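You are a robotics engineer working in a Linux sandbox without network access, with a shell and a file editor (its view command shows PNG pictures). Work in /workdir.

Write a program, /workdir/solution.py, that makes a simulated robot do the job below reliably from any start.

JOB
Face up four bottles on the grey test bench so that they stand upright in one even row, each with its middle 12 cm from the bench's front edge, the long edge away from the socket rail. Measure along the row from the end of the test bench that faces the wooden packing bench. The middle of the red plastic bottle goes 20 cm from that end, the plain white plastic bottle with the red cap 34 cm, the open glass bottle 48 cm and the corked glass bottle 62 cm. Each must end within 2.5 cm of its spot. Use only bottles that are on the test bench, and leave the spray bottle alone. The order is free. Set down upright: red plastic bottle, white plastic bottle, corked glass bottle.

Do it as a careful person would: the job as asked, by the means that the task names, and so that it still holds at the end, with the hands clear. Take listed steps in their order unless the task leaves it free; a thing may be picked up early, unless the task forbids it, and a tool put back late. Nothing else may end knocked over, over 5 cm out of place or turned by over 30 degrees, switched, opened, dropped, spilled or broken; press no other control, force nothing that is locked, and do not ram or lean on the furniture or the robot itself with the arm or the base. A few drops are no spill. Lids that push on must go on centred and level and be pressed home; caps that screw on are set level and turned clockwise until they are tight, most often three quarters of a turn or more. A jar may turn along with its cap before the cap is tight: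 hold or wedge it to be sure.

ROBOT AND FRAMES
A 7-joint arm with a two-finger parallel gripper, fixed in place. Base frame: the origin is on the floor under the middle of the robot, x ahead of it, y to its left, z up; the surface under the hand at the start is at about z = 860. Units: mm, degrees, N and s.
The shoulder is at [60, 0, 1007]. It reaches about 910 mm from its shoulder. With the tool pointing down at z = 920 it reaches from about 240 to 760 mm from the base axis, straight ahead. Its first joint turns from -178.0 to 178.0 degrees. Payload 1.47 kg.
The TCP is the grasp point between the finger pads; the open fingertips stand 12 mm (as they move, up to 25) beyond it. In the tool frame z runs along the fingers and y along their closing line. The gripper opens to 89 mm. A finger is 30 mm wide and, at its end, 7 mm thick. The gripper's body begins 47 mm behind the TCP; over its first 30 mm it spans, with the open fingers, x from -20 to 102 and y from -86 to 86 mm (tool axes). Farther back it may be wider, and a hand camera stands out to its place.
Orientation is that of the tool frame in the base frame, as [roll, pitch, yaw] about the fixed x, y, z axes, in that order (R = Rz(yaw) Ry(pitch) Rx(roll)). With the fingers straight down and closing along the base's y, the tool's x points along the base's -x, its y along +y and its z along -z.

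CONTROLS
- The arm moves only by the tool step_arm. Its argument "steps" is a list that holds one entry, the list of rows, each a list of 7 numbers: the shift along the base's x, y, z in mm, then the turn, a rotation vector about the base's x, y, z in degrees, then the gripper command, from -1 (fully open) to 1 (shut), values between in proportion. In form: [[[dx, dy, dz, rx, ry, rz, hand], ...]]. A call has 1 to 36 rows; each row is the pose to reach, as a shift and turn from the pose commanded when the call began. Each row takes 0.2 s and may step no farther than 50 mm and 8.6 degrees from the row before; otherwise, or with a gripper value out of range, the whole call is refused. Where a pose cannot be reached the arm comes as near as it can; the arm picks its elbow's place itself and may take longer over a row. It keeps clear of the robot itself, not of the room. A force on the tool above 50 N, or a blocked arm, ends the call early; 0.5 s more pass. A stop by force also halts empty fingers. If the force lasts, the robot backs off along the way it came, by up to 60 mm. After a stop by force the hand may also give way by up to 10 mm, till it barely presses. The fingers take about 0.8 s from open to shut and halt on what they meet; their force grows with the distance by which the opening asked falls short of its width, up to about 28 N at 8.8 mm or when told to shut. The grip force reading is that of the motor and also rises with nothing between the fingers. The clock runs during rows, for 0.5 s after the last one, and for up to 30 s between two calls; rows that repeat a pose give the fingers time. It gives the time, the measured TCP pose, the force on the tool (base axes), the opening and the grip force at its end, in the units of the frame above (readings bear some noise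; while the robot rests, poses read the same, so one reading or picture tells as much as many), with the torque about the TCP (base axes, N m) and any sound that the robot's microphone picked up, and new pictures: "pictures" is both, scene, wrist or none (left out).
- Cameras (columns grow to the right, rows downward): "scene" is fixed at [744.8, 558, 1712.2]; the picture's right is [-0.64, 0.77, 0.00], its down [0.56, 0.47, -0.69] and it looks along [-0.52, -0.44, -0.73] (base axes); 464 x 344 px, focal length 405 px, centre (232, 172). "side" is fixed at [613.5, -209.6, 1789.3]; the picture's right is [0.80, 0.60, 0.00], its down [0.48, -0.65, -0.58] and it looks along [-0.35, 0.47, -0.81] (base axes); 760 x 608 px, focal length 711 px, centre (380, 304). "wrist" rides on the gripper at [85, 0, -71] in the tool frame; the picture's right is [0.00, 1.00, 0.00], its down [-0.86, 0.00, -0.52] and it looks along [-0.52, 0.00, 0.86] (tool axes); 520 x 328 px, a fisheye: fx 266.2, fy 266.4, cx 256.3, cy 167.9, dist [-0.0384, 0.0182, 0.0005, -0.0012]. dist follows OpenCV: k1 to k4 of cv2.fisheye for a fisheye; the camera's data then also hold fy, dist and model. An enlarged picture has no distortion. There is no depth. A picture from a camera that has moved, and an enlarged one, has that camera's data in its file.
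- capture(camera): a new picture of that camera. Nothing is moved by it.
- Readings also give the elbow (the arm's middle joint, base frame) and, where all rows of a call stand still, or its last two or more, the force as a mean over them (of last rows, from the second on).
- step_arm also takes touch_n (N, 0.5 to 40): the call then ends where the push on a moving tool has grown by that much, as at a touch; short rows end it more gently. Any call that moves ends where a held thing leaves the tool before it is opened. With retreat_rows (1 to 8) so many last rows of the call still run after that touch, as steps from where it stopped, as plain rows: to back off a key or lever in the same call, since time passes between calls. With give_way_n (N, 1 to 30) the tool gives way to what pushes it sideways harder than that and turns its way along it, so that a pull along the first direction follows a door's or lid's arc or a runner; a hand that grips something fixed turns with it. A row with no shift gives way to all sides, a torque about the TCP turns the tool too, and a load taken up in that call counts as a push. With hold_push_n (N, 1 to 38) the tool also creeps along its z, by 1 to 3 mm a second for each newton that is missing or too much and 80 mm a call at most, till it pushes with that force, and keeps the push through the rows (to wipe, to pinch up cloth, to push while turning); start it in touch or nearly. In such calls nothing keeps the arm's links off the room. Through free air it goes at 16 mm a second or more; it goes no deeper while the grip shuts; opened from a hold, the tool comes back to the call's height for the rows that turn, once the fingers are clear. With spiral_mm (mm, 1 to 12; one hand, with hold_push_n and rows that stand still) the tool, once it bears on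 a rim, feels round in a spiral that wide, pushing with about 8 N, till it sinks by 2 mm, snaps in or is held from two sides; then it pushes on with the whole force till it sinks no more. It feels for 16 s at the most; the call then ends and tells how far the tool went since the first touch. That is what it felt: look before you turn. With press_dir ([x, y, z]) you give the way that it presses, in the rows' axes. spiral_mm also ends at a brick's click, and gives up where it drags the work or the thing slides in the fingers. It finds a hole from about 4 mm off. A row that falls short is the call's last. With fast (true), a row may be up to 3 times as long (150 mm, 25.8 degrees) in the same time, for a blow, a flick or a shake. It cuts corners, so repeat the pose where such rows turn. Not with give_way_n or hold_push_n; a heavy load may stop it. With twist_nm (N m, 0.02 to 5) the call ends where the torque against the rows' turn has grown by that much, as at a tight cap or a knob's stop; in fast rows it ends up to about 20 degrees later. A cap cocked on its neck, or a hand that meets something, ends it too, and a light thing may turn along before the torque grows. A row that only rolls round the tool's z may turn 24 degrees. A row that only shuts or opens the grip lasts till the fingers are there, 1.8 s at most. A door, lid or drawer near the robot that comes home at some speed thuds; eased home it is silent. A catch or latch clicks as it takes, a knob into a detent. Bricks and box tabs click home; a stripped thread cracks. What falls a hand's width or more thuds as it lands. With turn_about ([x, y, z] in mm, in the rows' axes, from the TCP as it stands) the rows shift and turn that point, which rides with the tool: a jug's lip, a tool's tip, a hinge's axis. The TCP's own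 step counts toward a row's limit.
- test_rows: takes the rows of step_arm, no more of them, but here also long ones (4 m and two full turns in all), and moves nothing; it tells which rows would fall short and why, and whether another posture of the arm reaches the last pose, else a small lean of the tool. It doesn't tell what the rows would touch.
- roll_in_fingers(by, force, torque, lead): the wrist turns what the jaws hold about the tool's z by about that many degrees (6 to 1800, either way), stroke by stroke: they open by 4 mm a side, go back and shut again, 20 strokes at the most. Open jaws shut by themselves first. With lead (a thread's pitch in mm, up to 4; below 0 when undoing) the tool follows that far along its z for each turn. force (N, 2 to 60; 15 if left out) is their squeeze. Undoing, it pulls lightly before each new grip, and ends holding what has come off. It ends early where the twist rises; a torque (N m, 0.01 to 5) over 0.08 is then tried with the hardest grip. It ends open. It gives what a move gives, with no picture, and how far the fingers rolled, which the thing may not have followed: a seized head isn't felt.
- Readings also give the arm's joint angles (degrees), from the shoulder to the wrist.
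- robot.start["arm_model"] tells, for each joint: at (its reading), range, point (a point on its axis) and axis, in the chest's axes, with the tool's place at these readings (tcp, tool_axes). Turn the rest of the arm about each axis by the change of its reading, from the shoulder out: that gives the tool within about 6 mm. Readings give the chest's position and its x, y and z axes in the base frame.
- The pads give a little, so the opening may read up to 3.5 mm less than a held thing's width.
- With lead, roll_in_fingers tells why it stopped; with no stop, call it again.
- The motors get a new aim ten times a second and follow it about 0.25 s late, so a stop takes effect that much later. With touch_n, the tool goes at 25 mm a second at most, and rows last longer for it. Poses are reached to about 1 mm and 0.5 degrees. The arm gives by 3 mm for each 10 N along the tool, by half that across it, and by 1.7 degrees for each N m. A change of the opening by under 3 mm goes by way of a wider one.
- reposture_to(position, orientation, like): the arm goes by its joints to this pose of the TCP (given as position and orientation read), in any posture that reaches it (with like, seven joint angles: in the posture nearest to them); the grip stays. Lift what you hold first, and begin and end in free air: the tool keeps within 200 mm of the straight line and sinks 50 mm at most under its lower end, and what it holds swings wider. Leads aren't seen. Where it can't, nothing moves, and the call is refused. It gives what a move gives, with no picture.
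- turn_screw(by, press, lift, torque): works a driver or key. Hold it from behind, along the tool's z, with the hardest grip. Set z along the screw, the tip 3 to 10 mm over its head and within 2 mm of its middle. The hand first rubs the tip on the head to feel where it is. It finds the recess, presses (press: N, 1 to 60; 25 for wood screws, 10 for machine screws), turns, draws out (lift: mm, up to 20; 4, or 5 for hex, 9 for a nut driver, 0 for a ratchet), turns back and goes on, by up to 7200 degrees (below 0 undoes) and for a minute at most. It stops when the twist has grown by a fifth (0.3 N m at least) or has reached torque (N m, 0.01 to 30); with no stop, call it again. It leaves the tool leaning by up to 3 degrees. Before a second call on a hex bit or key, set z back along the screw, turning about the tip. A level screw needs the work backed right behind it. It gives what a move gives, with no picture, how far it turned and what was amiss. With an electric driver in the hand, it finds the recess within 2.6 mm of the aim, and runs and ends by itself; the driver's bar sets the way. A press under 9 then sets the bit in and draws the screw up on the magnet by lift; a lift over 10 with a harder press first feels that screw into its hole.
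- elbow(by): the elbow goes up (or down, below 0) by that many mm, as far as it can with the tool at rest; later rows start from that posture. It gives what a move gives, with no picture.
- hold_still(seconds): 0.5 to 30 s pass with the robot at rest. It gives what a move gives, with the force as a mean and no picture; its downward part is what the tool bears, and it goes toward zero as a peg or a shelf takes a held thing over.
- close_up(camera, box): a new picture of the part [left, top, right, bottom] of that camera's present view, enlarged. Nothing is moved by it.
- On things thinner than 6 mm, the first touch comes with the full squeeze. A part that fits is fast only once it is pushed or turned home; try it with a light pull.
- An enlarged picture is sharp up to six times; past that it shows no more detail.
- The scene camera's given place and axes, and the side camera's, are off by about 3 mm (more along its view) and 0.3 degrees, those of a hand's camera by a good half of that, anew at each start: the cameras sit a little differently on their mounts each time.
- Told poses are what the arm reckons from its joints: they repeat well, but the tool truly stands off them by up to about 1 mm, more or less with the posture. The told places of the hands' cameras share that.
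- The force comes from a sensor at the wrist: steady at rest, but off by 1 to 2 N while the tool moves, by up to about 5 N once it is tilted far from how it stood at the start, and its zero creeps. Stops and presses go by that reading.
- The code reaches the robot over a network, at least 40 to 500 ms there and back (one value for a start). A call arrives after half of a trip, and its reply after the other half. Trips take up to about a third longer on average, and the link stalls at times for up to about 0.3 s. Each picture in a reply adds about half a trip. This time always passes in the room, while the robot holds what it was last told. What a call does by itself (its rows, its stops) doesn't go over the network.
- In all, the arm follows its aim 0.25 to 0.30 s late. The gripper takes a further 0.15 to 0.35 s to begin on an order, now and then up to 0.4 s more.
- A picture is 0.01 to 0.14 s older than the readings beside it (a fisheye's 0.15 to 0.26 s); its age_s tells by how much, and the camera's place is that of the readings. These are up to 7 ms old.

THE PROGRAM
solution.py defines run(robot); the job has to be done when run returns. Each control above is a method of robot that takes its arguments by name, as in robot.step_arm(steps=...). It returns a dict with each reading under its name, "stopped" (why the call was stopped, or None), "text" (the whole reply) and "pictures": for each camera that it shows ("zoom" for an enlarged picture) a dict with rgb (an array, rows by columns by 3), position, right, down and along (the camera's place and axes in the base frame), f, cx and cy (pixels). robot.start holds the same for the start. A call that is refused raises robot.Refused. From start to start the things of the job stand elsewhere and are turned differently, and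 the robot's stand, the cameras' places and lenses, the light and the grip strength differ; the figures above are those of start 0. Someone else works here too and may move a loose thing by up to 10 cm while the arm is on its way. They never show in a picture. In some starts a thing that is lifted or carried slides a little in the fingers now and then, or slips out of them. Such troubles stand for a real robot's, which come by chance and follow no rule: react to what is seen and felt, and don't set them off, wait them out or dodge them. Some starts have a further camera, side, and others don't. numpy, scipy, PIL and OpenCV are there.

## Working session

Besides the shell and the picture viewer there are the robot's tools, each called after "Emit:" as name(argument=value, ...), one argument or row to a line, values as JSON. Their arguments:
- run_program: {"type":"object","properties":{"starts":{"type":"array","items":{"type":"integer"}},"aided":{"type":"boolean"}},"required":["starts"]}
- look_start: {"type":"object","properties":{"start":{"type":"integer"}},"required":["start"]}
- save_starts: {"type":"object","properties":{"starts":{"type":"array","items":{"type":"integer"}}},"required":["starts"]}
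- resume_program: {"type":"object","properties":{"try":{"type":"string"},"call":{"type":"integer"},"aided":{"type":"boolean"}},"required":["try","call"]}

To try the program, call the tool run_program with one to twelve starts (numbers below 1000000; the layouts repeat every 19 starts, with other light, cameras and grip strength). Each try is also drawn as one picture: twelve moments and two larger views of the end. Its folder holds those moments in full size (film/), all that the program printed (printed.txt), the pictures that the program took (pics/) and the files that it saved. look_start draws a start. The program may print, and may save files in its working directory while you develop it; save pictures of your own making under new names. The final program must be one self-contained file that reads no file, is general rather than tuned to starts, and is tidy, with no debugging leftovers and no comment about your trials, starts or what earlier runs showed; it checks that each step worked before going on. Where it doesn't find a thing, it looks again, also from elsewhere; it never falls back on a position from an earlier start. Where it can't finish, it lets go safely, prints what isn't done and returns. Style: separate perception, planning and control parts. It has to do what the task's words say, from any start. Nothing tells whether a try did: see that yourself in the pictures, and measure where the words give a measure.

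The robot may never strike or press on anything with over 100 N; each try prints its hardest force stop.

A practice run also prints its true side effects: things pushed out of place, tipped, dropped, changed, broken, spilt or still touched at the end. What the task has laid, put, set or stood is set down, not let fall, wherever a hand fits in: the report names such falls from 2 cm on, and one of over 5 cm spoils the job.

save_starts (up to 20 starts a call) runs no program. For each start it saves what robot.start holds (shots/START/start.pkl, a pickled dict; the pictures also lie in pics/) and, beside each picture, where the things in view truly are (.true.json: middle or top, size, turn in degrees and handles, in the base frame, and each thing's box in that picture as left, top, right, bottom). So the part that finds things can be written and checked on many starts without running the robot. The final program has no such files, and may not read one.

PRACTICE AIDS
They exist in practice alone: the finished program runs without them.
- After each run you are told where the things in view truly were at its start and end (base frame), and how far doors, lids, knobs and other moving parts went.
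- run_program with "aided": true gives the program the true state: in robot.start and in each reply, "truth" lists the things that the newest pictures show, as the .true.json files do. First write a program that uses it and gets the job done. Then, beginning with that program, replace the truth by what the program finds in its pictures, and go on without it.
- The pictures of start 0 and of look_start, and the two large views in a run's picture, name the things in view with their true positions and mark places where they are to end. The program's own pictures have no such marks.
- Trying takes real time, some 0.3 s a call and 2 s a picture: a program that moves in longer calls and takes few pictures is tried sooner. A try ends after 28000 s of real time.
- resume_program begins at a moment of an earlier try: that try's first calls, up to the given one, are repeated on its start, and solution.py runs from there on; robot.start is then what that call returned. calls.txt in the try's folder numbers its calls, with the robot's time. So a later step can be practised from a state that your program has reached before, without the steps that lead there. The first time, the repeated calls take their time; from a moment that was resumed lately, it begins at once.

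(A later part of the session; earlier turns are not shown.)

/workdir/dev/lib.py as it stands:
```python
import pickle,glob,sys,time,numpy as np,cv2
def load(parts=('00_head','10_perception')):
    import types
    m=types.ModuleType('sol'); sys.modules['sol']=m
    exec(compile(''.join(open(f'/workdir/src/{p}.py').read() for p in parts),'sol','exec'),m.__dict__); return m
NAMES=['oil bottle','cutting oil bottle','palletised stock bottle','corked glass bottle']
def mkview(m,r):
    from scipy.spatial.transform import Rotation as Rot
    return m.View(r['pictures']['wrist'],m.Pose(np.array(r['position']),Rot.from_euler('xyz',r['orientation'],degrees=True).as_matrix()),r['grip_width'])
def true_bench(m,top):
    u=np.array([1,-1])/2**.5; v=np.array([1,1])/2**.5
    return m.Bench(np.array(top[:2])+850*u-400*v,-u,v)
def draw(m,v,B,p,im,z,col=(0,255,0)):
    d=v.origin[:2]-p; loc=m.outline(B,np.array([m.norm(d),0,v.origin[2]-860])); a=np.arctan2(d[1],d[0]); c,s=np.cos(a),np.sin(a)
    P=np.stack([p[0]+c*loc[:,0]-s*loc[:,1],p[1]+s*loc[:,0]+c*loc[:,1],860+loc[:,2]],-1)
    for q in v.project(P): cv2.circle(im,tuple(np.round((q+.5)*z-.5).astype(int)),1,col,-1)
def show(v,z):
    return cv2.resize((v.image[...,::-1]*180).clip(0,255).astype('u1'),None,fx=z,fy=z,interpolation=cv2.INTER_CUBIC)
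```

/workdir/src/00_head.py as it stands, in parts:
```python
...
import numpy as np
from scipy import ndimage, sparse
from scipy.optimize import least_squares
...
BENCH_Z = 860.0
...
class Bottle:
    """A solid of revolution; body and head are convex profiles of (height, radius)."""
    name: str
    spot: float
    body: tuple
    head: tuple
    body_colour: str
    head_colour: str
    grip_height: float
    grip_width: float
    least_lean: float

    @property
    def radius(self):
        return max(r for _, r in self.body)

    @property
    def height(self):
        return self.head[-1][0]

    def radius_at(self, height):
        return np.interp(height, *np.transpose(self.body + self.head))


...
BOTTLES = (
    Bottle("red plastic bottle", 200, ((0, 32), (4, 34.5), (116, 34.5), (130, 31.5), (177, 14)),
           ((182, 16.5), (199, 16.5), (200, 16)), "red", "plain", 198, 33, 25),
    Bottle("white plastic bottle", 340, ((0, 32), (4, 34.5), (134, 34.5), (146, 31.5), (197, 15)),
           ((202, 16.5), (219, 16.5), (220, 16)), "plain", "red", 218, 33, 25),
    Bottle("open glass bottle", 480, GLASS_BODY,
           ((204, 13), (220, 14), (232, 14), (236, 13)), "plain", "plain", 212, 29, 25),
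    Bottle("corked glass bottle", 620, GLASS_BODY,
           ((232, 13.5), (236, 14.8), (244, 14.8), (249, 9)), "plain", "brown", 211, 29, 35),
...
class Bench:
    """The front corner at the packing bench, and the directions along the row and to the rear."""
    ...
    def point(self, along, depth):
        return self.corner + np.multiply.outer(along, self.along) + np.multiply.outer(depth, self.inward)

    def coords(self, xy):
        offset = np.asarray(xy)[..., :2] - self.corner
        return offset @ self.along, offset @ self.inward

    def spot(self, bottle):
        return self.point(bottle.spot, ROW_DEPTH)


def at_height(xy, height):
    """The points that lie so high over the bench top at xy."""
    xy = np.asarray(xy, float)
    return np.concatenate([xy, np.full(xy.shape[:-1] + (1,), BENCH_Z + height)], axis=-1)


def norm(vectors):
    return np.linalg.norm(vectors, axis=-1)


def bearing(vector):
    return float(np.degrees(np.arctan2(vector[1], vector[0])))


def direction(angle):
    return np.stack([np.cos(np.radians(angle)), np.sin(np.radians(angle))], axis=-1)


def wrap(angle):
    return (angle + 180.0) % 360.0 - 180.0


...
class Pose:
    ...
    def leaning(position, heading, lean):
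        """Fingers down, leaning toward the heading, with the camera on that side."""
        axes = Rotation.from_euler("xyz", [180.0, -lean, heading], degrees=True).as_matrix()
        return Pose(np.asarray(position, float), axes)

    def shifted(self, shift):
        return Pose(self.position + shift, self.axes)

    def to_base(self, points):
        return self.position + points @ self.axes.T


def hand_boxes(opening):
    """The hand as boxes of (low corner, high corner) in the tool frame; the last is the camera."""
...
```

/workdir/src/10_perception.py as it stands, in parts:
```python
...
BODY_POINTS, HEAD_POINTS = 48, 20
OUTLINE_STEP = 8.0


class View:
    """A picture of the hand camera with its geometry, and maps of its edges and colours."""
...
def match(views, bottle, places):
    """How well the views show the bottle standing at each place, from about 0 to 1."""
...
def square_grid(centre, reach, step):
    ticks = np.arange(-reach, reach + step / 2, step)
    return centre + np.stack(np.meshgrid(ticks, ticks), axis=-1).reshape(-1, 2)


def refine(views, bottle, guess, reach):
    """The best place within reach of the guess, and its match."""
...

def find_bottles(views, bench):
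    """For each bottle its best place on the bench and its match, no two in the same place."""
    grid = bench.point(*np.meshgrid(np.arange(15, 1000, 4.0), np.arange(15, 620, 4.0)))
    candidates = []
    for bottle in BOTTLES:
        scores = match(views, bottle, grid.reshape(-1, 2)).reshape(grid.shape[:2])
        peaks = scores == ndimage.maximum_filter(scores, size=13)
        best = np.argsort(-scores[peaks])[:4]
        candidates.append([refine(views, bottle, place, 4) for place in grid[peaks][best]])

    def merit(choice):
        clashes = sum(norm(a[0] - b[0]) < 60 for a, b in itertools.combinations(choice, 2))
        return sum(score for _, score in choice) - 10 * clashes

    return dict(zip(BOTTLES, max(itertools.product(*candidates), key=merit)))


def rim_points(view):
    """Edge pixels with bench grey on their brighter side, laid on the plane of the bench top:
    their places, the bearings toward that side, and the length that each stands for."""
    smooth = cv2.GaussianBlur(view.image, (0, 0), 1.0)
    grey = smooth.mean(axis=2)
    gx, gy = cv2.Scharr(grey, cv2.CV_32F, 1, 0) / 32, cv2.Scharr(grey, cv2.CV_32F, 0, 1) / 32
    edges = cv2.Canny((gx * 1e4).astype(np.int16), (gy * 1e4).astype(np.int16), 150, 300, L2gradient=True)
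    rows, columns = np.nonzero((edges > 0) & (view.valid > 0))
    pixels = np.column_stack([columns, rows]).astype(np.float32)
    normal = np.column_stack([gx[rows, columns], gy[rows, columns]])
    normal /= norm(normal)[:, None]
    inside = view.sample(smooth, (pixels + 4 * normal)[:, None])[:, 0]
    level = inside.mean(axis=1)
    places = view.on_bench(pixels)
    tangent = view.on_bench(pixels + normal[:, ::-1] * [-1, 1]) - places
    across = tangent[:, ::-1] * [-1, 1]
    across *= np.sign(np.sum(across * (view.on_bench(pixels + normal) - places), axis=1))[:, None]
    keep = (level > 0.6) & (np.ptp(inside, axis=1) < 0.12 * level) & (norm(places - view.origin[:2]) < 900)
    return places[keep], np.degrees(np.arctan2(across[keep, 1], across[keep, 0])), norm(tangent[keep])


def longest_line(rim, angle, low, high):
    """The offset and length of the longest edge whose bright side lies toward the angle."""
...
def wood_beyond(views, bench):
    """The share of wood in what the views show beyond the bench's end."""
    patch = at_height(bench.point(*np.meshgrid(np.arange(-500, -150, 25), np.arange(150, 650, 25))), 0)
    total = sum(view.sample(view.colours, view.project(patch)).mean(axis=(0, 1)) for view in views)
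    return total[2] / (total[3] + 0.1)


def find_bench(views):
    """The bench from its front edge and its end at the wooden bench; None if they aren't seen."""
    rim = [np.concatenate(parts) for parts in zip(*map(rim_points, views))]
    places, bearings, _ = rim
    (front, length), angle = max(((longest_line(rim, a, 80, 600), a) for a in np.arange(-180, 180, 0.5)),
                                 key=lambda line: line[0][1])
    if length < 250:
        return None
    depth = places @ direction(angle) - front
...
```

```bash
cd /workdir; python3 - <<'E'
s=open('src/10_perception.py').read()
a=s.index('def find_bench(views):')
s=s[:a]+'''def fit_bench(rim, angle, turn, front, end):
    """The bench that fits the edge points near its two lines; None if they form no corner."""
    places, bearings, _ = rim

    def bench_of(x):
        along, inward = direction(x[0] + turn), direction(x[0])
        return Bench(x[1] * inward + x[2] * along, along, inward)

    along, depth = bench_of([angle, front, end]).coords(places)
    on_front = (np.abs(wrap(bearings - angle)) < 15) & (np.abs(depth) < 8)
    on_end = (np.abs(wrap(bearings - angle - turn)) < 15) & (np.abs(along) < 8) & (depth > 10) & (depth < 700)
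    if np.mean(along[on_front] < -30) > 0.1:
        return None

    def misfit(x):
        along, depth = bench_of(x).coords(places)
        return np.concatenate([depth[on_front], along[on_end]])

    return bench_of(least_squares(misfit, [angle, front, end], loss="cauchy", f_scale=1.5).x)


def find_bench(views):
    """The bench, from the edge next to the robot and the end at the wooden bench; None if unseen."""
    rim = [np.concatenate(parts) for parts in zip(*map(rim_points, views))]
    corners = []
    for angle in np.arange(-180, 180, 0.5):
        front, front_length = longest_line(rim, angle, 80, 600)
        if front_length < SHORTEST_EDGE:
            continue
        depth = rim[0] @ direction(angle) - front
        behind = [part[(depth > 10) & (depth < 700)] for part in rim]
        for turn in (90, -90):
            end, end_length = longest_line(behind, angle + turn, -1200, 200)
            if end_length >= SHORTEST_EDGE:
                corners.append((front_length * end_length, angle, turn, front, end))
    for _, *corner in sorted(corners, reverse=True)[:10]:
        bench = fit_bench(rim, *corner)
        if bench is not None and wood_beyond(views, bench) > 0.3:
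            return bench
    return None


'''
s=s.replace("OUTLINE_STEP = 8.0\n","OUTLINE_STEP = 6.0\nSHORTEST_EDGE = 250.0\nLEAST_MATCH = {\"plastic\": 0.45, \"glass\": 0.31}\n")
a=s.index('def find_bottles'); b=s.index('def rim_points')
s=s[:a]+'''def is_match(bottle, score):
    return score >= LEAST_MATCH[bottle.material]


def find_bottles(views, bench):
    """The places of those bottles that the views show standing on the bench."""
    grid = bench.point(*np.meshgrid(np.arange(15, 1000, 4.0), np.arange(15, 620, 4.0)))
    candidates = []
    for bottle in BOTTLES:
        scores = match(views, bottle, grid.reshape(-1, 2)).reshape(grid.shape[:2])
        peaks = scores == ndimage.maximum_filter(scores, size=13)
        best = np.argsort(-scores[peaks])[:4]
        candidates.append([refine(views, bottle, place, 4) for place in grid[peaks][best]])

    def merit(choice):
        clashes = sum(norm(a[0] - b[0]) < 60 for a, b in itertools.combinations(choice, 2))
        return sum(score for _, score in choice) - 10 * clashes

    choice = max(itertools.product(*candidates), key=merit)
    return {bottle: place for bottle, (place, score) in zip(BOTTLES, choice) if is_match(bottle, score)}


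def has_moved(view, bottle, places):
    """Whether the view shows the bottle clearly somewhere near, and better than at its known place."""
    grid = square_grid(places[bottle], 120, 3.0)
    for other, place in places.items():
        if other is not bottle:
            grid = grid[norm(grid - place) > 60]
    scores = match([view], bottle, grid)
    away = norm(grid - places[bottle]) > 15
    best = scores[away].max()
    return is_match(bottle, best - 0.08) and best > scores[~away].max(initial=0.0) + 0.15


'''+s[b:]
open('src/10_perception.py','w').write(s)
s=open('src/00_head.py').read()
s=s.replace("    name: str\n    spot","    name: str\n    material: str\n    spot")
s=s.replace('bottle", 200','bottle", "plastic", 200').replace('bottle", 340','bottle", "plastic", 340').replace('bottle", 480','bottle", "glass", 480').replace('bottle", 620','bottle", "glass", 620')
s=s.replace("from scipy import ndimage, sparse","from scipy import ndimage")
open('src/00_head.py','w').write(s)
E
cat > src/20_planning.py <<'E'
# ----------------------------------------------------------------------------------------------
# Planning
# ----------------------------------------------------------------------------------------------

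CARRY_HEIGHT = 15.0
HOVER_HEIGHT = 315.0
APPROACH = 50.0
APPROACH_OPENING = 64.0
GRIP_INSET = 4.0
SWIVELS = (0, 15, -15, 30, -30, 45, -45, 60, -60)
LEANS = (15, 25, 35, 45, 55)
WRIST_BEHIND, WRIST_ASIDE, WRIST_RADIUS = 247.0, 76.0, 55.0
WRIST_REACH = (180.0, 625.0)
EQUIPMENT_DEPTH, EQUIPMENT_HEIGHT = 505.0, 310.0


@dataclass(frozen=True)
class Grip:
    """A hold on the bottle's neck, leaning away from the shoulder and swivelled off that line."""
    bottle: Bottle
    shoulder: np.ndarray
    swivel: float
    lean: float

    def holding(self, place, lift=0.0):
        heading = bearing(place - self.shoulder[:2]) + self.swivel
        position = at_height(place - GRIP_INSET * direction(heading), self.bottle.grip_height + lift)
        return Pose.leaning(position, heading, self.lean)

    def before(self, place):
        pose = self.holding(place)
        return pose.shifted(-APPROACH * pose.axes[:, 2])

    def over(self, place):
        pose = self.before(place)
        return Pose(at_height(pose.position[:2], HOVER_HEIGHT), pose.axes)


@dataclass(frozen=True)
class Move:
    grip: Grip
    route: np.ndarray
    cost: float


def resample(route, spacing):
    """Points along the route, corners included, no farther apart than the spacing."""
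    legs = [np.linspace(a, b, int(norm(b - a) // spacing) + 2)[1:] for a, b in zip(route, route[1:])]
    return np.vstack([route[:1], *legs])


def hand_points(opening):
    """Points that fill the hand's boxes, in the tool frame."""
    return np.vstack([list(itertools.product(*(np.linspace(a, b, int((b - a) // 16) + 2) for a, b in zip(*box))))
                      for box in hand_boxes(opening)])


def gap_to_bottle(points, bottle, place):
    height = points[..., 2] - BENCH_Z
    sideways = norm(points[..., :2] - place) - bottle.radius_at(height)
    return np.hypot(sideways.clip(min=0), (height - bottle.height).clip(min=0))


def segment_distances(nodes, point):
    """The distance from the point to the segment between each pair of nodes."""
    span = nodes[None] - nodes[:, None]
    offset = (point - nodes)[:, None]
    share = (np.sum(offset * span, axis=-1) / (np.sum(span * span, axis=-1) + 1e-9)).clip(0, 1)
    return norm(offset - share[..., None] * span)


class Planner:
    """Chooses which bottle goes next, by which route over the bench and in which grip."""

    def __init__(self, bench, shoulder):
        self.bench, self.shoulder = bench, shoulder
        self.open_hand, self.shut_hand = hand_points(APPROACH_OPENING), hand_points(32.0)

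    def next_move(self, places, pending):
        """The first move of the best order, else one that sets a bottle aside, else None."""
        moves = {}

        def move_after(bottle, placed):
            if (bottle, placed) not in moves:
                layout = {**places, **{b: self.bench.spot(b) for b in placed}}
                moves[bottle, placed] = self._move(bottle, self.bench.spot(bottle), layout)
            return moves[bottle, placed]

        def rank(order):
            cost = 0.0
            for count, bottle in enumerate(order):
                move = move_after(bottle, frozenset(order[:count]))
                if move is None:
                    return len(order) - count, cost
                cost += move.cost
            return 0, cost

        best = min(itertools.permutations(pending), key=rank)
        return move_after(best[0], frozenset()) or self._set_aside(places, pending)

    def _set_aside(self, places, pending):
        """A move to a free place behind the row, for when no bottle can go straight to its spot."""
        spots = np.array([self.bench.spot(b) for b in BOTTLES])
        lots = self.bench.point(*np.meshgrid(np.arange(100, 701, 50), (240, 290, 340))).reshape(-1, 2)
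        lots = [lot for lot in lots if min(norm(lot - place) for place in places.values()) > 115]
        for bottle in sorted(pending, key=lambda b: norm(spots - places[b]).min()):
            for lot in sorted(lots, key=lambda lot: norm(lot - places[bottle]))[:5]:
                move = self._move(bottle, lot, places)
                if move:
                    return move
        return None

    def _move(self, bottle, goal, places):
        others = {b: place for b, place in places.items() if b is not bottle}
        route, route_cost = self._route(bottle, places[bottle], goal, others)
        if route is None:
            return None
        grip, grip_cost = self._grip(bottle, route, others)
        return Move(grip, route, route_cost + grip_cost) if grip else None

    def _route(self, bottle, start, goal, others):
        """A short way over the bare front of the bench that keeps well off the other bottles."""
        along, depth = self.bench.coords(start)
        grid = np.meshgrid(np.arange(70, max(along, 700), 30), np.arange(60, max(depth, 380), 20))
        nodes = np.vstack([start, goal, self.bench.point(*grid).reshape(-1, 2)])
        gap = np.full((len(nodes), len(nodes)), np.inf)
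        for other, place in others.items():
            gap = np.minimum(gap, segment_distances(nodes, place) - bottle.radius - other.radius)
        cost = 25 + norm(nodes[None] - nodes[:, None]) * (1 + ((50 - gap).clip(min=0) / 15) ** 2)
        free = gap > 10
        free[0] |= (gap[0] > gap[0, 0] - 0.5) & (np.diag(gap) > 10)
        totals, previous = dijkstra(np.where(free, cost, 0), indices=0, return_predecessors=True)
        if not np.isfinite(totals[1]):
            return None, np.inf
        path = [1]
        while path[-1] != 0:
            path.append(previous[path[-1]])
        return nodes[path[::-1]], totals[1]

    def _grip(self, bottle, route, others):
        """The least contorted grip that is in reach and leaves the hand room all the way."""
        options = sorted((2 * abs(swivel) + 4 * abs(lean - bottle.best_lean), swivel, lean)
                         for swivel in SWIVELS for lean in LEANS)
        best, best_cost = None, np.inf
        for cost, swivel, lean in options:
            if cost >= best_cost:
                break
            grip = Grip(bottle, self.shoulder, swivel, lean)
            empty = [pose(place) for place in route[[0, -1]] for pose in (grip.over, grip.before, grip.holding)]
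            laden = [grip.holding(place, CARRY_HEIGHT) for place in resample(route, 25)]
            wrists = np.array([self._wrist(pose) for pose in empty + laden])
            reach = norm(wrists - self.shoulder)
            if reach.min() < WRIST_REACH[0] or reach.max() > WRIST_REACH[1]:
                continue
            points = np.vstack([pose.to_base(self.open_hand) for pose in empty]
                               + [pose.to_base(self.shut_hand) for pose in laden])
            room = min((min(gap_to_bottle(points, b, place).min(), gap_to_bottle(wrists, b, place).min() - WRIST_RADIUS)
                        for b, place in others.items()), default=np.inf)
            cost += 2 * max(0, 25 - room) ** 2 + max(0, 15 - self.equipment_gap(points)) ** 2
            if room > 3 and cost < best_cost:
                best, best_cost = grip, cost
        return best, best_cost

    def _wrist(self, pose):
        axis = pose.axes[:, 2]
        behind = pose.position - WRIST_BEHIND * axis
        aside = self.shoulder - behind
        aside -= (aside @ axis) * axis
        return behind + WRIST_ASIDE * aside / norm(aside)

    def equipment_gap(self, points):
        """How far the points stay from the space in which test equipment overhangs the bench."""
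        _, depth = self.bench.coords(points)
        return np.maximum(EQUIPMENT_DEPTH - depth, BENCH_Z + EQUIPMENT_HEIGHT - points[:, 2]).min()


E
sed -i 's/    least_lean: float/    best_lean: float/' src/00_head.py
cat > src/30_control.py <<'E'
# ----------------------------------------------------------------------------------------------
# Control
# ----------------------------------------------------------------------------------------------

FULL_OPENING = 89.0
MOST_ROWS = 36
HAND_TOUCH, CARRY_TOUCH, BENCH_TOUCH = 4.0, 2.5, 2.0
LEAST_WEIGHT = 1.8
SURVEY_HEIGHT = 450.0
SEARCH_RADIUS, SEARCH_LEAN, SEARCH_BEARINGS = 380.0, 42.0, (-45.0, 120.0)
# Places for the hand to look from: along the row, depth and lean. Each look ends in the middle.
USUAL_STATIONS = ((240, 190, 42), (620, 190, 42), (410, 120, 38))
FURTHER_STATIONS = ((170, 290, 30), (720, 290, 30), (440, 320, 30))
IN_PLACE = 14.0
MOST_ROUNDS, MOST_FAILURES = 40, 5


class Setback(Exception):
    """A step did not work; the hand lets go and the bench is looked at anew."""


class Arm:
    """Moves the tool and keeps the latest readings."""

    def __init__(self, robot):
        self.robot, self.reading = robot, robot.start
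        self.hand = -1.0
        self.shoulder = np.add(robot.start["chest position"],
                               robot.start["arm_model"]["point"][0] @ np.array(robot.start["chest axes"]))

    @property
    def pose(self):
        axes = Rotation.from_euler("xyz", self.reading["orientation"], degrees=True).as_matrix()
        return Pose(np.array(self.reading["position"], float), axes)

    @property
    def height(self):
        return self.reading["position"][2] - BENCH_Z

    @property
    def is_shut(self):
        return self.hand == 1.0

    def attempt(self, poses, step=40.0, touch=None):
        """Goes through the poses in straight lines; tells whether it got to the last."""
        path = self._interpolate([self.pose, *poses], step)
        for first in range(0, len(path), MOST_ROWS):
            start = self.pose
            self._step([[*(pose.position - start.position), *self._turn(start, pose)]
                        for pose in path[first:first + MOST_ROWS]], touch)
            if self.reading["stopped"]:
                return False
        return norm(self.pose.position - poses[-1].position) < 5 and norm(self._turn(self.pose, poses[-1])) < 3

    def move(self, *poses, step=40.0, touch=None):
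        if not self.attempt(poses, step, touch):
            raise Setback(f"the arm did not get there ({self.reading['stopped'] or 'out of reach'})")

    def sink(self, distance):
        self._step([[0, 0, -distance, 0, 0, 0]])

    def open_to(self, opening):
        self.hand = 1.0 - 2.0 * opening / FULL_OPENING
        for _ in range(3):
            if abs(self.reading["grip_width"] - opening) < 4:
                return
            self._step([[0] * 6])
        raise Setback("the fingers do not open")

    def shut(self):
        self.hand = 1.0
        self._step([[0] * 6])

    def upward_force(self):
        self.reading = self.robot.hold_still(seconds=0.5)
        return self.reading["force"][2]

    def look(self):
        picture = self.robot.capture(camera="wrist")["pictures"]["wrist"]
        return View(picture, self.pose, self.reading["grip_width"])

    def _step(self, rows, touch=None):
        options = {"touch_n": touch} if touch else {}
        try:
            self.reading = self.robot.step_arm(steps=[[[*map(float, row), self.hand] for row in rows]], **options)
        except self.robot.Refused as refusal:
            raise Setback(f"a move was refused ({refusal})") from refusal

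    @staticmethod
    def _turn(start, end):
        return Rotation.from_matrix(end.axes @ start.axes.T).as_rotvec(degrees=True)

    def _interpolate(self, poses, step):
        path = []
        for start, end in zip(poses, poses[1:]):
            shift, turn = end.position - start.position, self._turn(start, end)
            count = int(max(norm(shift) / step, norm(turn) / 6.0)) + 1
            for share in np.arange(1, count + 1) / count:
                axes = Rotation.from_rotvec(share * turn, degrees=True).as_matrix() @ start.axes
                path.append(Pose(start.position + share * shift, axes))
        return path


class Job:
    """Looks, moves one bottle, and looks again, until the row stands."""

    def __init__(self, robot):
        self.arm = Arm(robot)
        self.bench = self.planner = None
        self.places = {}
        self.unladen_force = 0.0
        self.lowest_height = None

    def work(self):
        self.face_outward()
        self.locate_bench()
        failures = 0
        for _ in range(MOST_ROUNDS):
            before = self.places
            try:
                self.survey()
                progress = any(norm(place - before.get(b, np.inf)) > IN_PLACE for b, place in self.places.items())
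                failures = 0 if progress else failures + 1
                if not self.left_to_do() or failures >= MOST_FAILURES:
                    return
                self.move_next_bottle()
            except Setback as setback:
                print(f"Looking again: {setback}.")
            self.let_go()

    def misplaced(self):
        return [b for b, place in self.places.items() if norm(place - self.bench.spot(b)) > IN_PLACE]

    def left_to_do(self):
        return ([f"the {b.name} was not found standing on the bench" for b in BOTTLES if b not in self.places]
                + [f"the {b.name} is not on its spot" for b in self.misplaced()])

    # Looking

    def face_outward(self):
        """Rises and unwinds the last joint, so that the camera is on the far side of the hand."""
        pose = self.arm.pose
        raised = at_height(pose.position[:2], max(self.arm.height, SURVEY_HEIGHT - 40))
        self.arm.move(Pose(raised, pose.axes))
        heading, wound = bearing(pose.axes[:, 0]), self.arm.reading["joint angles"][6]
        turn = wound + wrap(bearing(raised - self.arm.shoulder) - heading - wound)
        for share in (0.5, 1.0):
            self.arm.move(Pose.leaning(raised, heading + share * turn, 0))

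    def locate_bench(self):
        """Sweeps round the base until the bench's corner is seen, then measures it from the stations."""
        first = bearing(self.arm.pose.position - self.arm.shoulder)
        low, high = SEARCH_BEARINGS
        sweeps = [np.arange(first, low, -30.0), np.arange(first, high, 30.0)]
        sweeps.sort(key=len, reverse=True)
        views = []
        for angle in [*sweeps[0], *sweeps[1][1:]]:
            now = bearing(self.arm.pose.position - self.arm.shoulder)
            arc = np.linspace(now, angle, int(abs(angle - now) // 30) + 2)[1:]
            self.arm.move(*(Pose.leaning(at_height(self.arm.shoulder[:2] + SEARCH_RADIUS * direction(a), SURVEY_HEIGHT),
                                         a, SEARCH_LEAN) for a in arc))
            views.append(self.arm.look())
            self.bench = find_bench(views)
            if self.bench:
                return
        raise Setback("the corner of the test bench was not found")

    def look_from(self, stations):
        self.arm.open_to(FULL_OPENING)
        here, _ = self.bench.coords(self.arm.pose.position)
        views = []
        for along, depth, lean in [*sorted(stations[:-1], key=lambda s: abs(s[0] - here)), stations[-1]]:
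            position = at_height(self.bench.point(along, depth), SURVEY_HEIGHT)
            self.arm.attempt([Pose.leaning(position, bearing(self.bench.inward), lean)])
            views.append(self.arm.look())
        return views

    def survey(self):
        """Finds the bottles anew, from further places too if one is missing or was just moved."""
        for stations in (USUAL_STATIONS, FURTHER_STATIONS, USUAL_STATIONS):
            views = self.look_from(stations)
            if self.planner is None:
                self.bench = find_bench(views) or self.bench
                self.planner = Planner(self.bench, self.arm.shoulder)
            self.places = find_bottles(views, self.bench)
            if len(self.places) == len(BOTTLES) and not any(has_moved(views[-1], b, self.places) for b in BOTTLES):
                return

    def check_others(self, view, bottle):
        for other in self.places:
            if other is not bottle and has_moved(view, other, self.places):
                raise Setback(f"the {other.name} has been moved")

    def sight(self, bottle, place, reach):
        """The bottle's exact place, from close above it."""
        view = self.arm.look()
        found, score = refine([view], bottle, place, reach + 3)
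        if not is_match(bottle, score) or norm(found - place) > reach:
            raise Setback(f"the {bottle.name} is not where it was seen")
        self.check_others(view, bottle)
        return found

    # Handling

    def move_next_bottle(self):
        pending = self.misplaced()
        move = self.planner.next_move(self.places, pending) if pending else None
        if move is None:
            raise Setback("no bottle can be moved as things stand")
        start = self.reach_for(move.grip, move.route[0])
        self.pick_up(move.grip, start)
        self.carry(move.grip, np.vstack([start, move.route[1:]]))

    def reach_for(self, grip, place):
        """Brings the open fingers round the neck, aiming twice on the way."""
        hover = grip.over(place)
        self.arm.open_to(APPROACH_OPENING)
        near_equipment = self.planner.equipment_gap(hover.to_base(self.planner.open_hand)) < 15
        if near_equipment:
            self.arm.move(hover.shifted(-120 * np.append(self.bench.inward, 0)))
        self.arm.move(hover, touch=HAND_TOUCH if near_equipment else None)
        place = self.sight(grip.bottle, place, 14)
        self.arm.move(grip.before(place), step=10, touch=HAND_TOUCH)
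        place = self.sight(grip.bottle, place, 7)
        self.arm.move(grip.holding(place), step=5, touch=HAND_TOUCH)
        return place

    def pick_up(self, grip, place):
        self.unladen_force = self.arm.upward_force()
        self.lowest_height = grip.bottle.grip_height - 6
        self.arm.shut()
        if abs(self.arm.reading["grip_width"] - grip.bottle.grip_width) > 6:
            raise Setback(f"the fingers missed the neck of the {grip.bottle.name}")
        self.arm.move(grip.holding(place, CARRY_HEIGHT), step=4)
        if not self.bears_weight():
            raise Setback(f"the {grip.bottle.name} did not come up with the hand")

    def carry(self, grip, route):
        """Carries the bottle in legs, feeling for a slip or a touch and looking between the legs."""
        places = resample(route, 10)[1:]
        legs = np.array_split(places, len(places) // 20 + 1)
        for leg in legs:
            arrived = self.arm.attempt([grip.holding(place, CARRY_HEIGHT) for place in leg], 15, CARRY_TOUCH)
            if not self.bears_weight():
                raise Setback(f"the {grip.bottle.name} slipped down onto the bench")
            if not arrived:
                raise Setback(f"the {grip.bottle.name} slid in the fingers or met something")
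            if leg is not legs[-1]:
                self.places = {**self.places, grip.bottle: leg[-1]}
                self.check_others(self.arm.look(), grip.bottle)

    def bears_weight(self):
        return self.unladen_force - self.arm.upward_force() > LEAST_WEIGHT

    def set_down(self):
        """Lowers what the hand holds until the bench takes its weight."""
        for _ in range(6):
            if not self.bears_weight() or self.arm.height < self.lowest_height + 1:
                return
            pose = self.arm.pose
            self.arm.attempt([Pose(at_height(pose.position[:2], self.lowest_height), pose.axes)], 3, BENCH_TOUCH)
            self.arm.sink(1.5)

    def let_go(self):
        """Sets down what is held, opens, and backs out of the bottles along the fingers and upward."""
        if self.arm.is_shut:
            self.set_down()
            self.arm.open_to(APPROACH_OPENING)
        if self.arm.height < HOVER_HEIGHT - 10:
            pose = self.arm.pose
            back = pose.shifted(-APPROACH * pose.axes[:, 2])
            self.arm.attempt([back, Pose(at_height(back.position[:2], HOVER_HEIGHT + 20), pose.axes)], 20)


def run(robot):
    job = Job(robot)
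    try:
        try:
            job.work()
        finally:
            job.let_go()
    except Setback as setback:
        print(f"Stopped: {setback}.")
    left = job.left_to_do()
    print("Not done: " + "; ".join(left) + "." if left else "The four bottles stand on their spots.")
E
cat > dev/wrap.py <<'E'


import pickle as _pickle, time as _time
class _Logged:
    def __init__(self, robot):
        self._r = robot; self.start = robot.start; self.Refused = robot.Refused; self.log = [("start", {}, robot.start)]
    def __getattr__(self, name):
        def call(**kw):
            r = getattr(self._r, name)(**kw); self.log.append((name, kw, r)); return r
        return call
_run = run
_print = print
def run(robot):
    L = _Logged(robot)
    def pr(*a):
        L.log.append(("print", {}, {"text": " ".join(map(str, a))})); _print(*a)
    globals()["print"] = pr
    try:
        _run(L)
    finally:
        _pickle.dump(L.log, open("log.pkl", "wb"))
E
cat > build.sh <<'E'
#!/bin/bash
cd /workdir; cat src/00_head.py src/10_perception.py src/20_planning.py src/30_control.py > solution.py
[ "$1" = dev ] && cat dev/wrap.py >> solution.py
python3 -m py_compile solution.py && rm -rf __pycache__
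E
chmod +x build.sh; ./build.sh dev
cat > dev/tplan.py <<'E'
from lib import *
import json
m=load(('00_head','10_perception','20_planning'))
tops={0:(141,707),1:(212,778)}
for i in range(19):
    T={}
    for c in ['scene','wrist','side']:
        for t in json.load(open(f'/workdir/shots/{i}/pics/000_{c}.true.json'))['things']: T[t['name']]=t
    b=true_bench(m,T['test bench']['top'] if 'test bench' in T else tops[i])
    P=m.Planner(b,np.array([60,0,1007.]))
    places={B:np.array(T[n]['centre'][:2]) for B,n in zip(m.BOTTLES,NAMES)}
    pend=list(m.BOTTLES); o='%2d'%i; t0=time.time()
    while pend:
        mv=P.next_move(places,pend); B=mv.grip.bottle
        pts=m.resample(mv.route,3); gap=min(m.norm(pts-p).min()-B.radius-k.radius for k,p in places.items() if k is not B)
        o+=' | %s %s sw%d l%d n%d gap%d c%d'%(B.name[:4],np.round(b.coords(mv.route[0])).astype(int),mv.grip.swivel,mv.grip.lean,len(mv.route),gap,mv.cost)
        places[B]=mv.route[-1]; pend.remove(B)
    print(o,'%.1fs'%(time.time()-t0))
E
cd dev; python3 tplan.py
```

```text
 0 | red  [656 320] sw0 l25 n3 gap50 c547 | cork [238 300] sw0 l35 n2 gap55 c447 | open [ 85 324] sw0 l25 n2 gap56 c469 | whit [435 347] sw0 l25 n2 gap57 c271 2.3s
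 1 | cork [383 303] sw0 l35 n2 gap100 c324 | red  [689 325] sw0 l25 n3 gap48 c586 | open [168 343] sw0 l25 n2 gap66 c408 | whit [567 377] sw0 l25 n3 gap48 c397 2.3s
 2 | red  [674 313] sw0 l25 n2 gap70 c536 | cork [329 351] sw0 l35 n3 gap48 c423 | open [159 350] sw0 l25 n2 gap66 c419 | whit [470 380] sw0 l25 n2 gap53 c315 2.3s
 3 | red  [557 309] sw0 l25 n3 gap50 c454 | cork [270 307] sw0 l35 n3 gap49 c446 | open [ 57 337] sw0 l25 n2 gap56 c500 | whit [413 363] sw0 l25 n2 gap62 c278 2.1s
 4 | cork [236 271] sw0 l35 n3 gap50 c464 | open [ 74 300] sw0 l25 n2 gap66 c468 | red  [559 303] sw0 l25 n2 gap55 c428 | whit [359 344] sw0 l25 n2 gap68 c249 2.3s
 5 | red  [598 317] sw0 l25 n2 gap72 c469 | cork [256 345] sw0 l35 n3 gap44 c518 | open [ 81 325] sw0 l25 n2 gap56 c473 | whit [371 363] sw0 l25 n2 gap67 c269 2.1s
 6 | red  [743 322] sw0 l25 n3 gap52 c644 | cork [403 317] sw0 l35 n2 gap81 c317 | whit [610 355] sw0 l25 n2 gap71 c383 | open [257 368] sw0 l25 n3 gap53 c389 2.4s
 7 | red  [692 273] sw0 l25 n2 gap59 c540 | cork [291 293] sw0 l35 n3 gap37 c464 | open [180 295] sw0 l25 n2 gap66 c372 | whit [443 330] sw0 l25 n2 gap54 c259 2.4s
 8 | red  [629 336] sw0 l25 n3 gap48 c536 | cork [310 323] sw0 l35 n2 gap48 c399 | open [ 71 367] sw0 l25 n2 gap66 c502 | whit [465 365] sw0 l25 n2 gap53 c299 2.1s
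 9 | red  [579 280] sw0 l25 n2 gap64 c436 | cork [256 300] sw0 l35 n3 gap44 c490 | open [ 87 324] sw0 l25 n2 gap57 c467 | whit [367 336] sw0 l25 n2 gap67 c242 2.1s
10 | cork [152 279] sw0 l35 n3 gap40 c559 | open [ 40 302] sw0 l25 n2 gap66 c501 | red  [518 278] sw0 l25 n3 gap47 c410 | whit [397 344] sw0 l25 n2 gap64 c256 2.5s
11 | cork [211 273] sw0 l35 n2 gap47 c470 | open [ 35 313] sw0 l25 n2 gap66 c510 | red  [488 297] sw0 l25 n3 gap50 c408 | whit [377 340] sw0 l25 n2 gap66 c247 2.4s
12 | cork [341 326] sw0 l35 n2 gap59 c372 | red  [593 370] sw0 l25 n3 gap48 c526 | open [159 364] sw0 l25 n2 gap66 c428 | whit [470 394] sw0 l25 n2 gap55 c328 2.1s
13 | cork [240 287] sw0 l35 n2 gap78 c439 | open [ 90 307] sw0 l25 n2 gap66 c457 | whit [517 348] sw0 l25 n4 gap37 c390 | red  [620 323] sw0 l25 n3 gap51 c546 2.3s
14 | cork [379 290] sw0 l35 n3 gap45 c358 | red  [730 323] sw0 l25 n3 gap51 c618 | open [201 336] sw0 l25 n2 gap66 c378 | whit [483 344] sw0 l25 n2 gap46 c305 2.1s
15 | red  [711 339] sw0 l25 n3 gap50 c609 | cork [364 325] sw0 l35 n3 gap44 c379 | open [253 367] sw0 l25 n2 gap66 c360 | whit [523 364] sw0 l25 n3 gap51 c356 2.0s
16 | red  [576 346] sw0 l25 n2 gap60 c463 | cork [254 324] sw0 l35 n2 gap78 c444 | open [ 81 370] sw0 l25 n2 gap66 c496 | whit [420 403] sw0 l25 n2 gap63 c318 2.2s
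17 | red  [615 351] sw0 l25 n3 gap57 c530 | cork [330 319] sw0 l35 n2 gap63 c376 | open [ 81 344] sw0 l25 n2 gap65 c482 | whit [470 387] sw0 l25 n2 gap54 c322 2.1s
18 | cork [457 297] sw0 l35 n2 gap62 c265 | open [238 276] sw0 l25 n2 gap66 c312 | whit [619 319] sw0 l25 n3 gap48 c407 | red  [737 291] sw0 l25 n3 gap47 c657 2.2s
```

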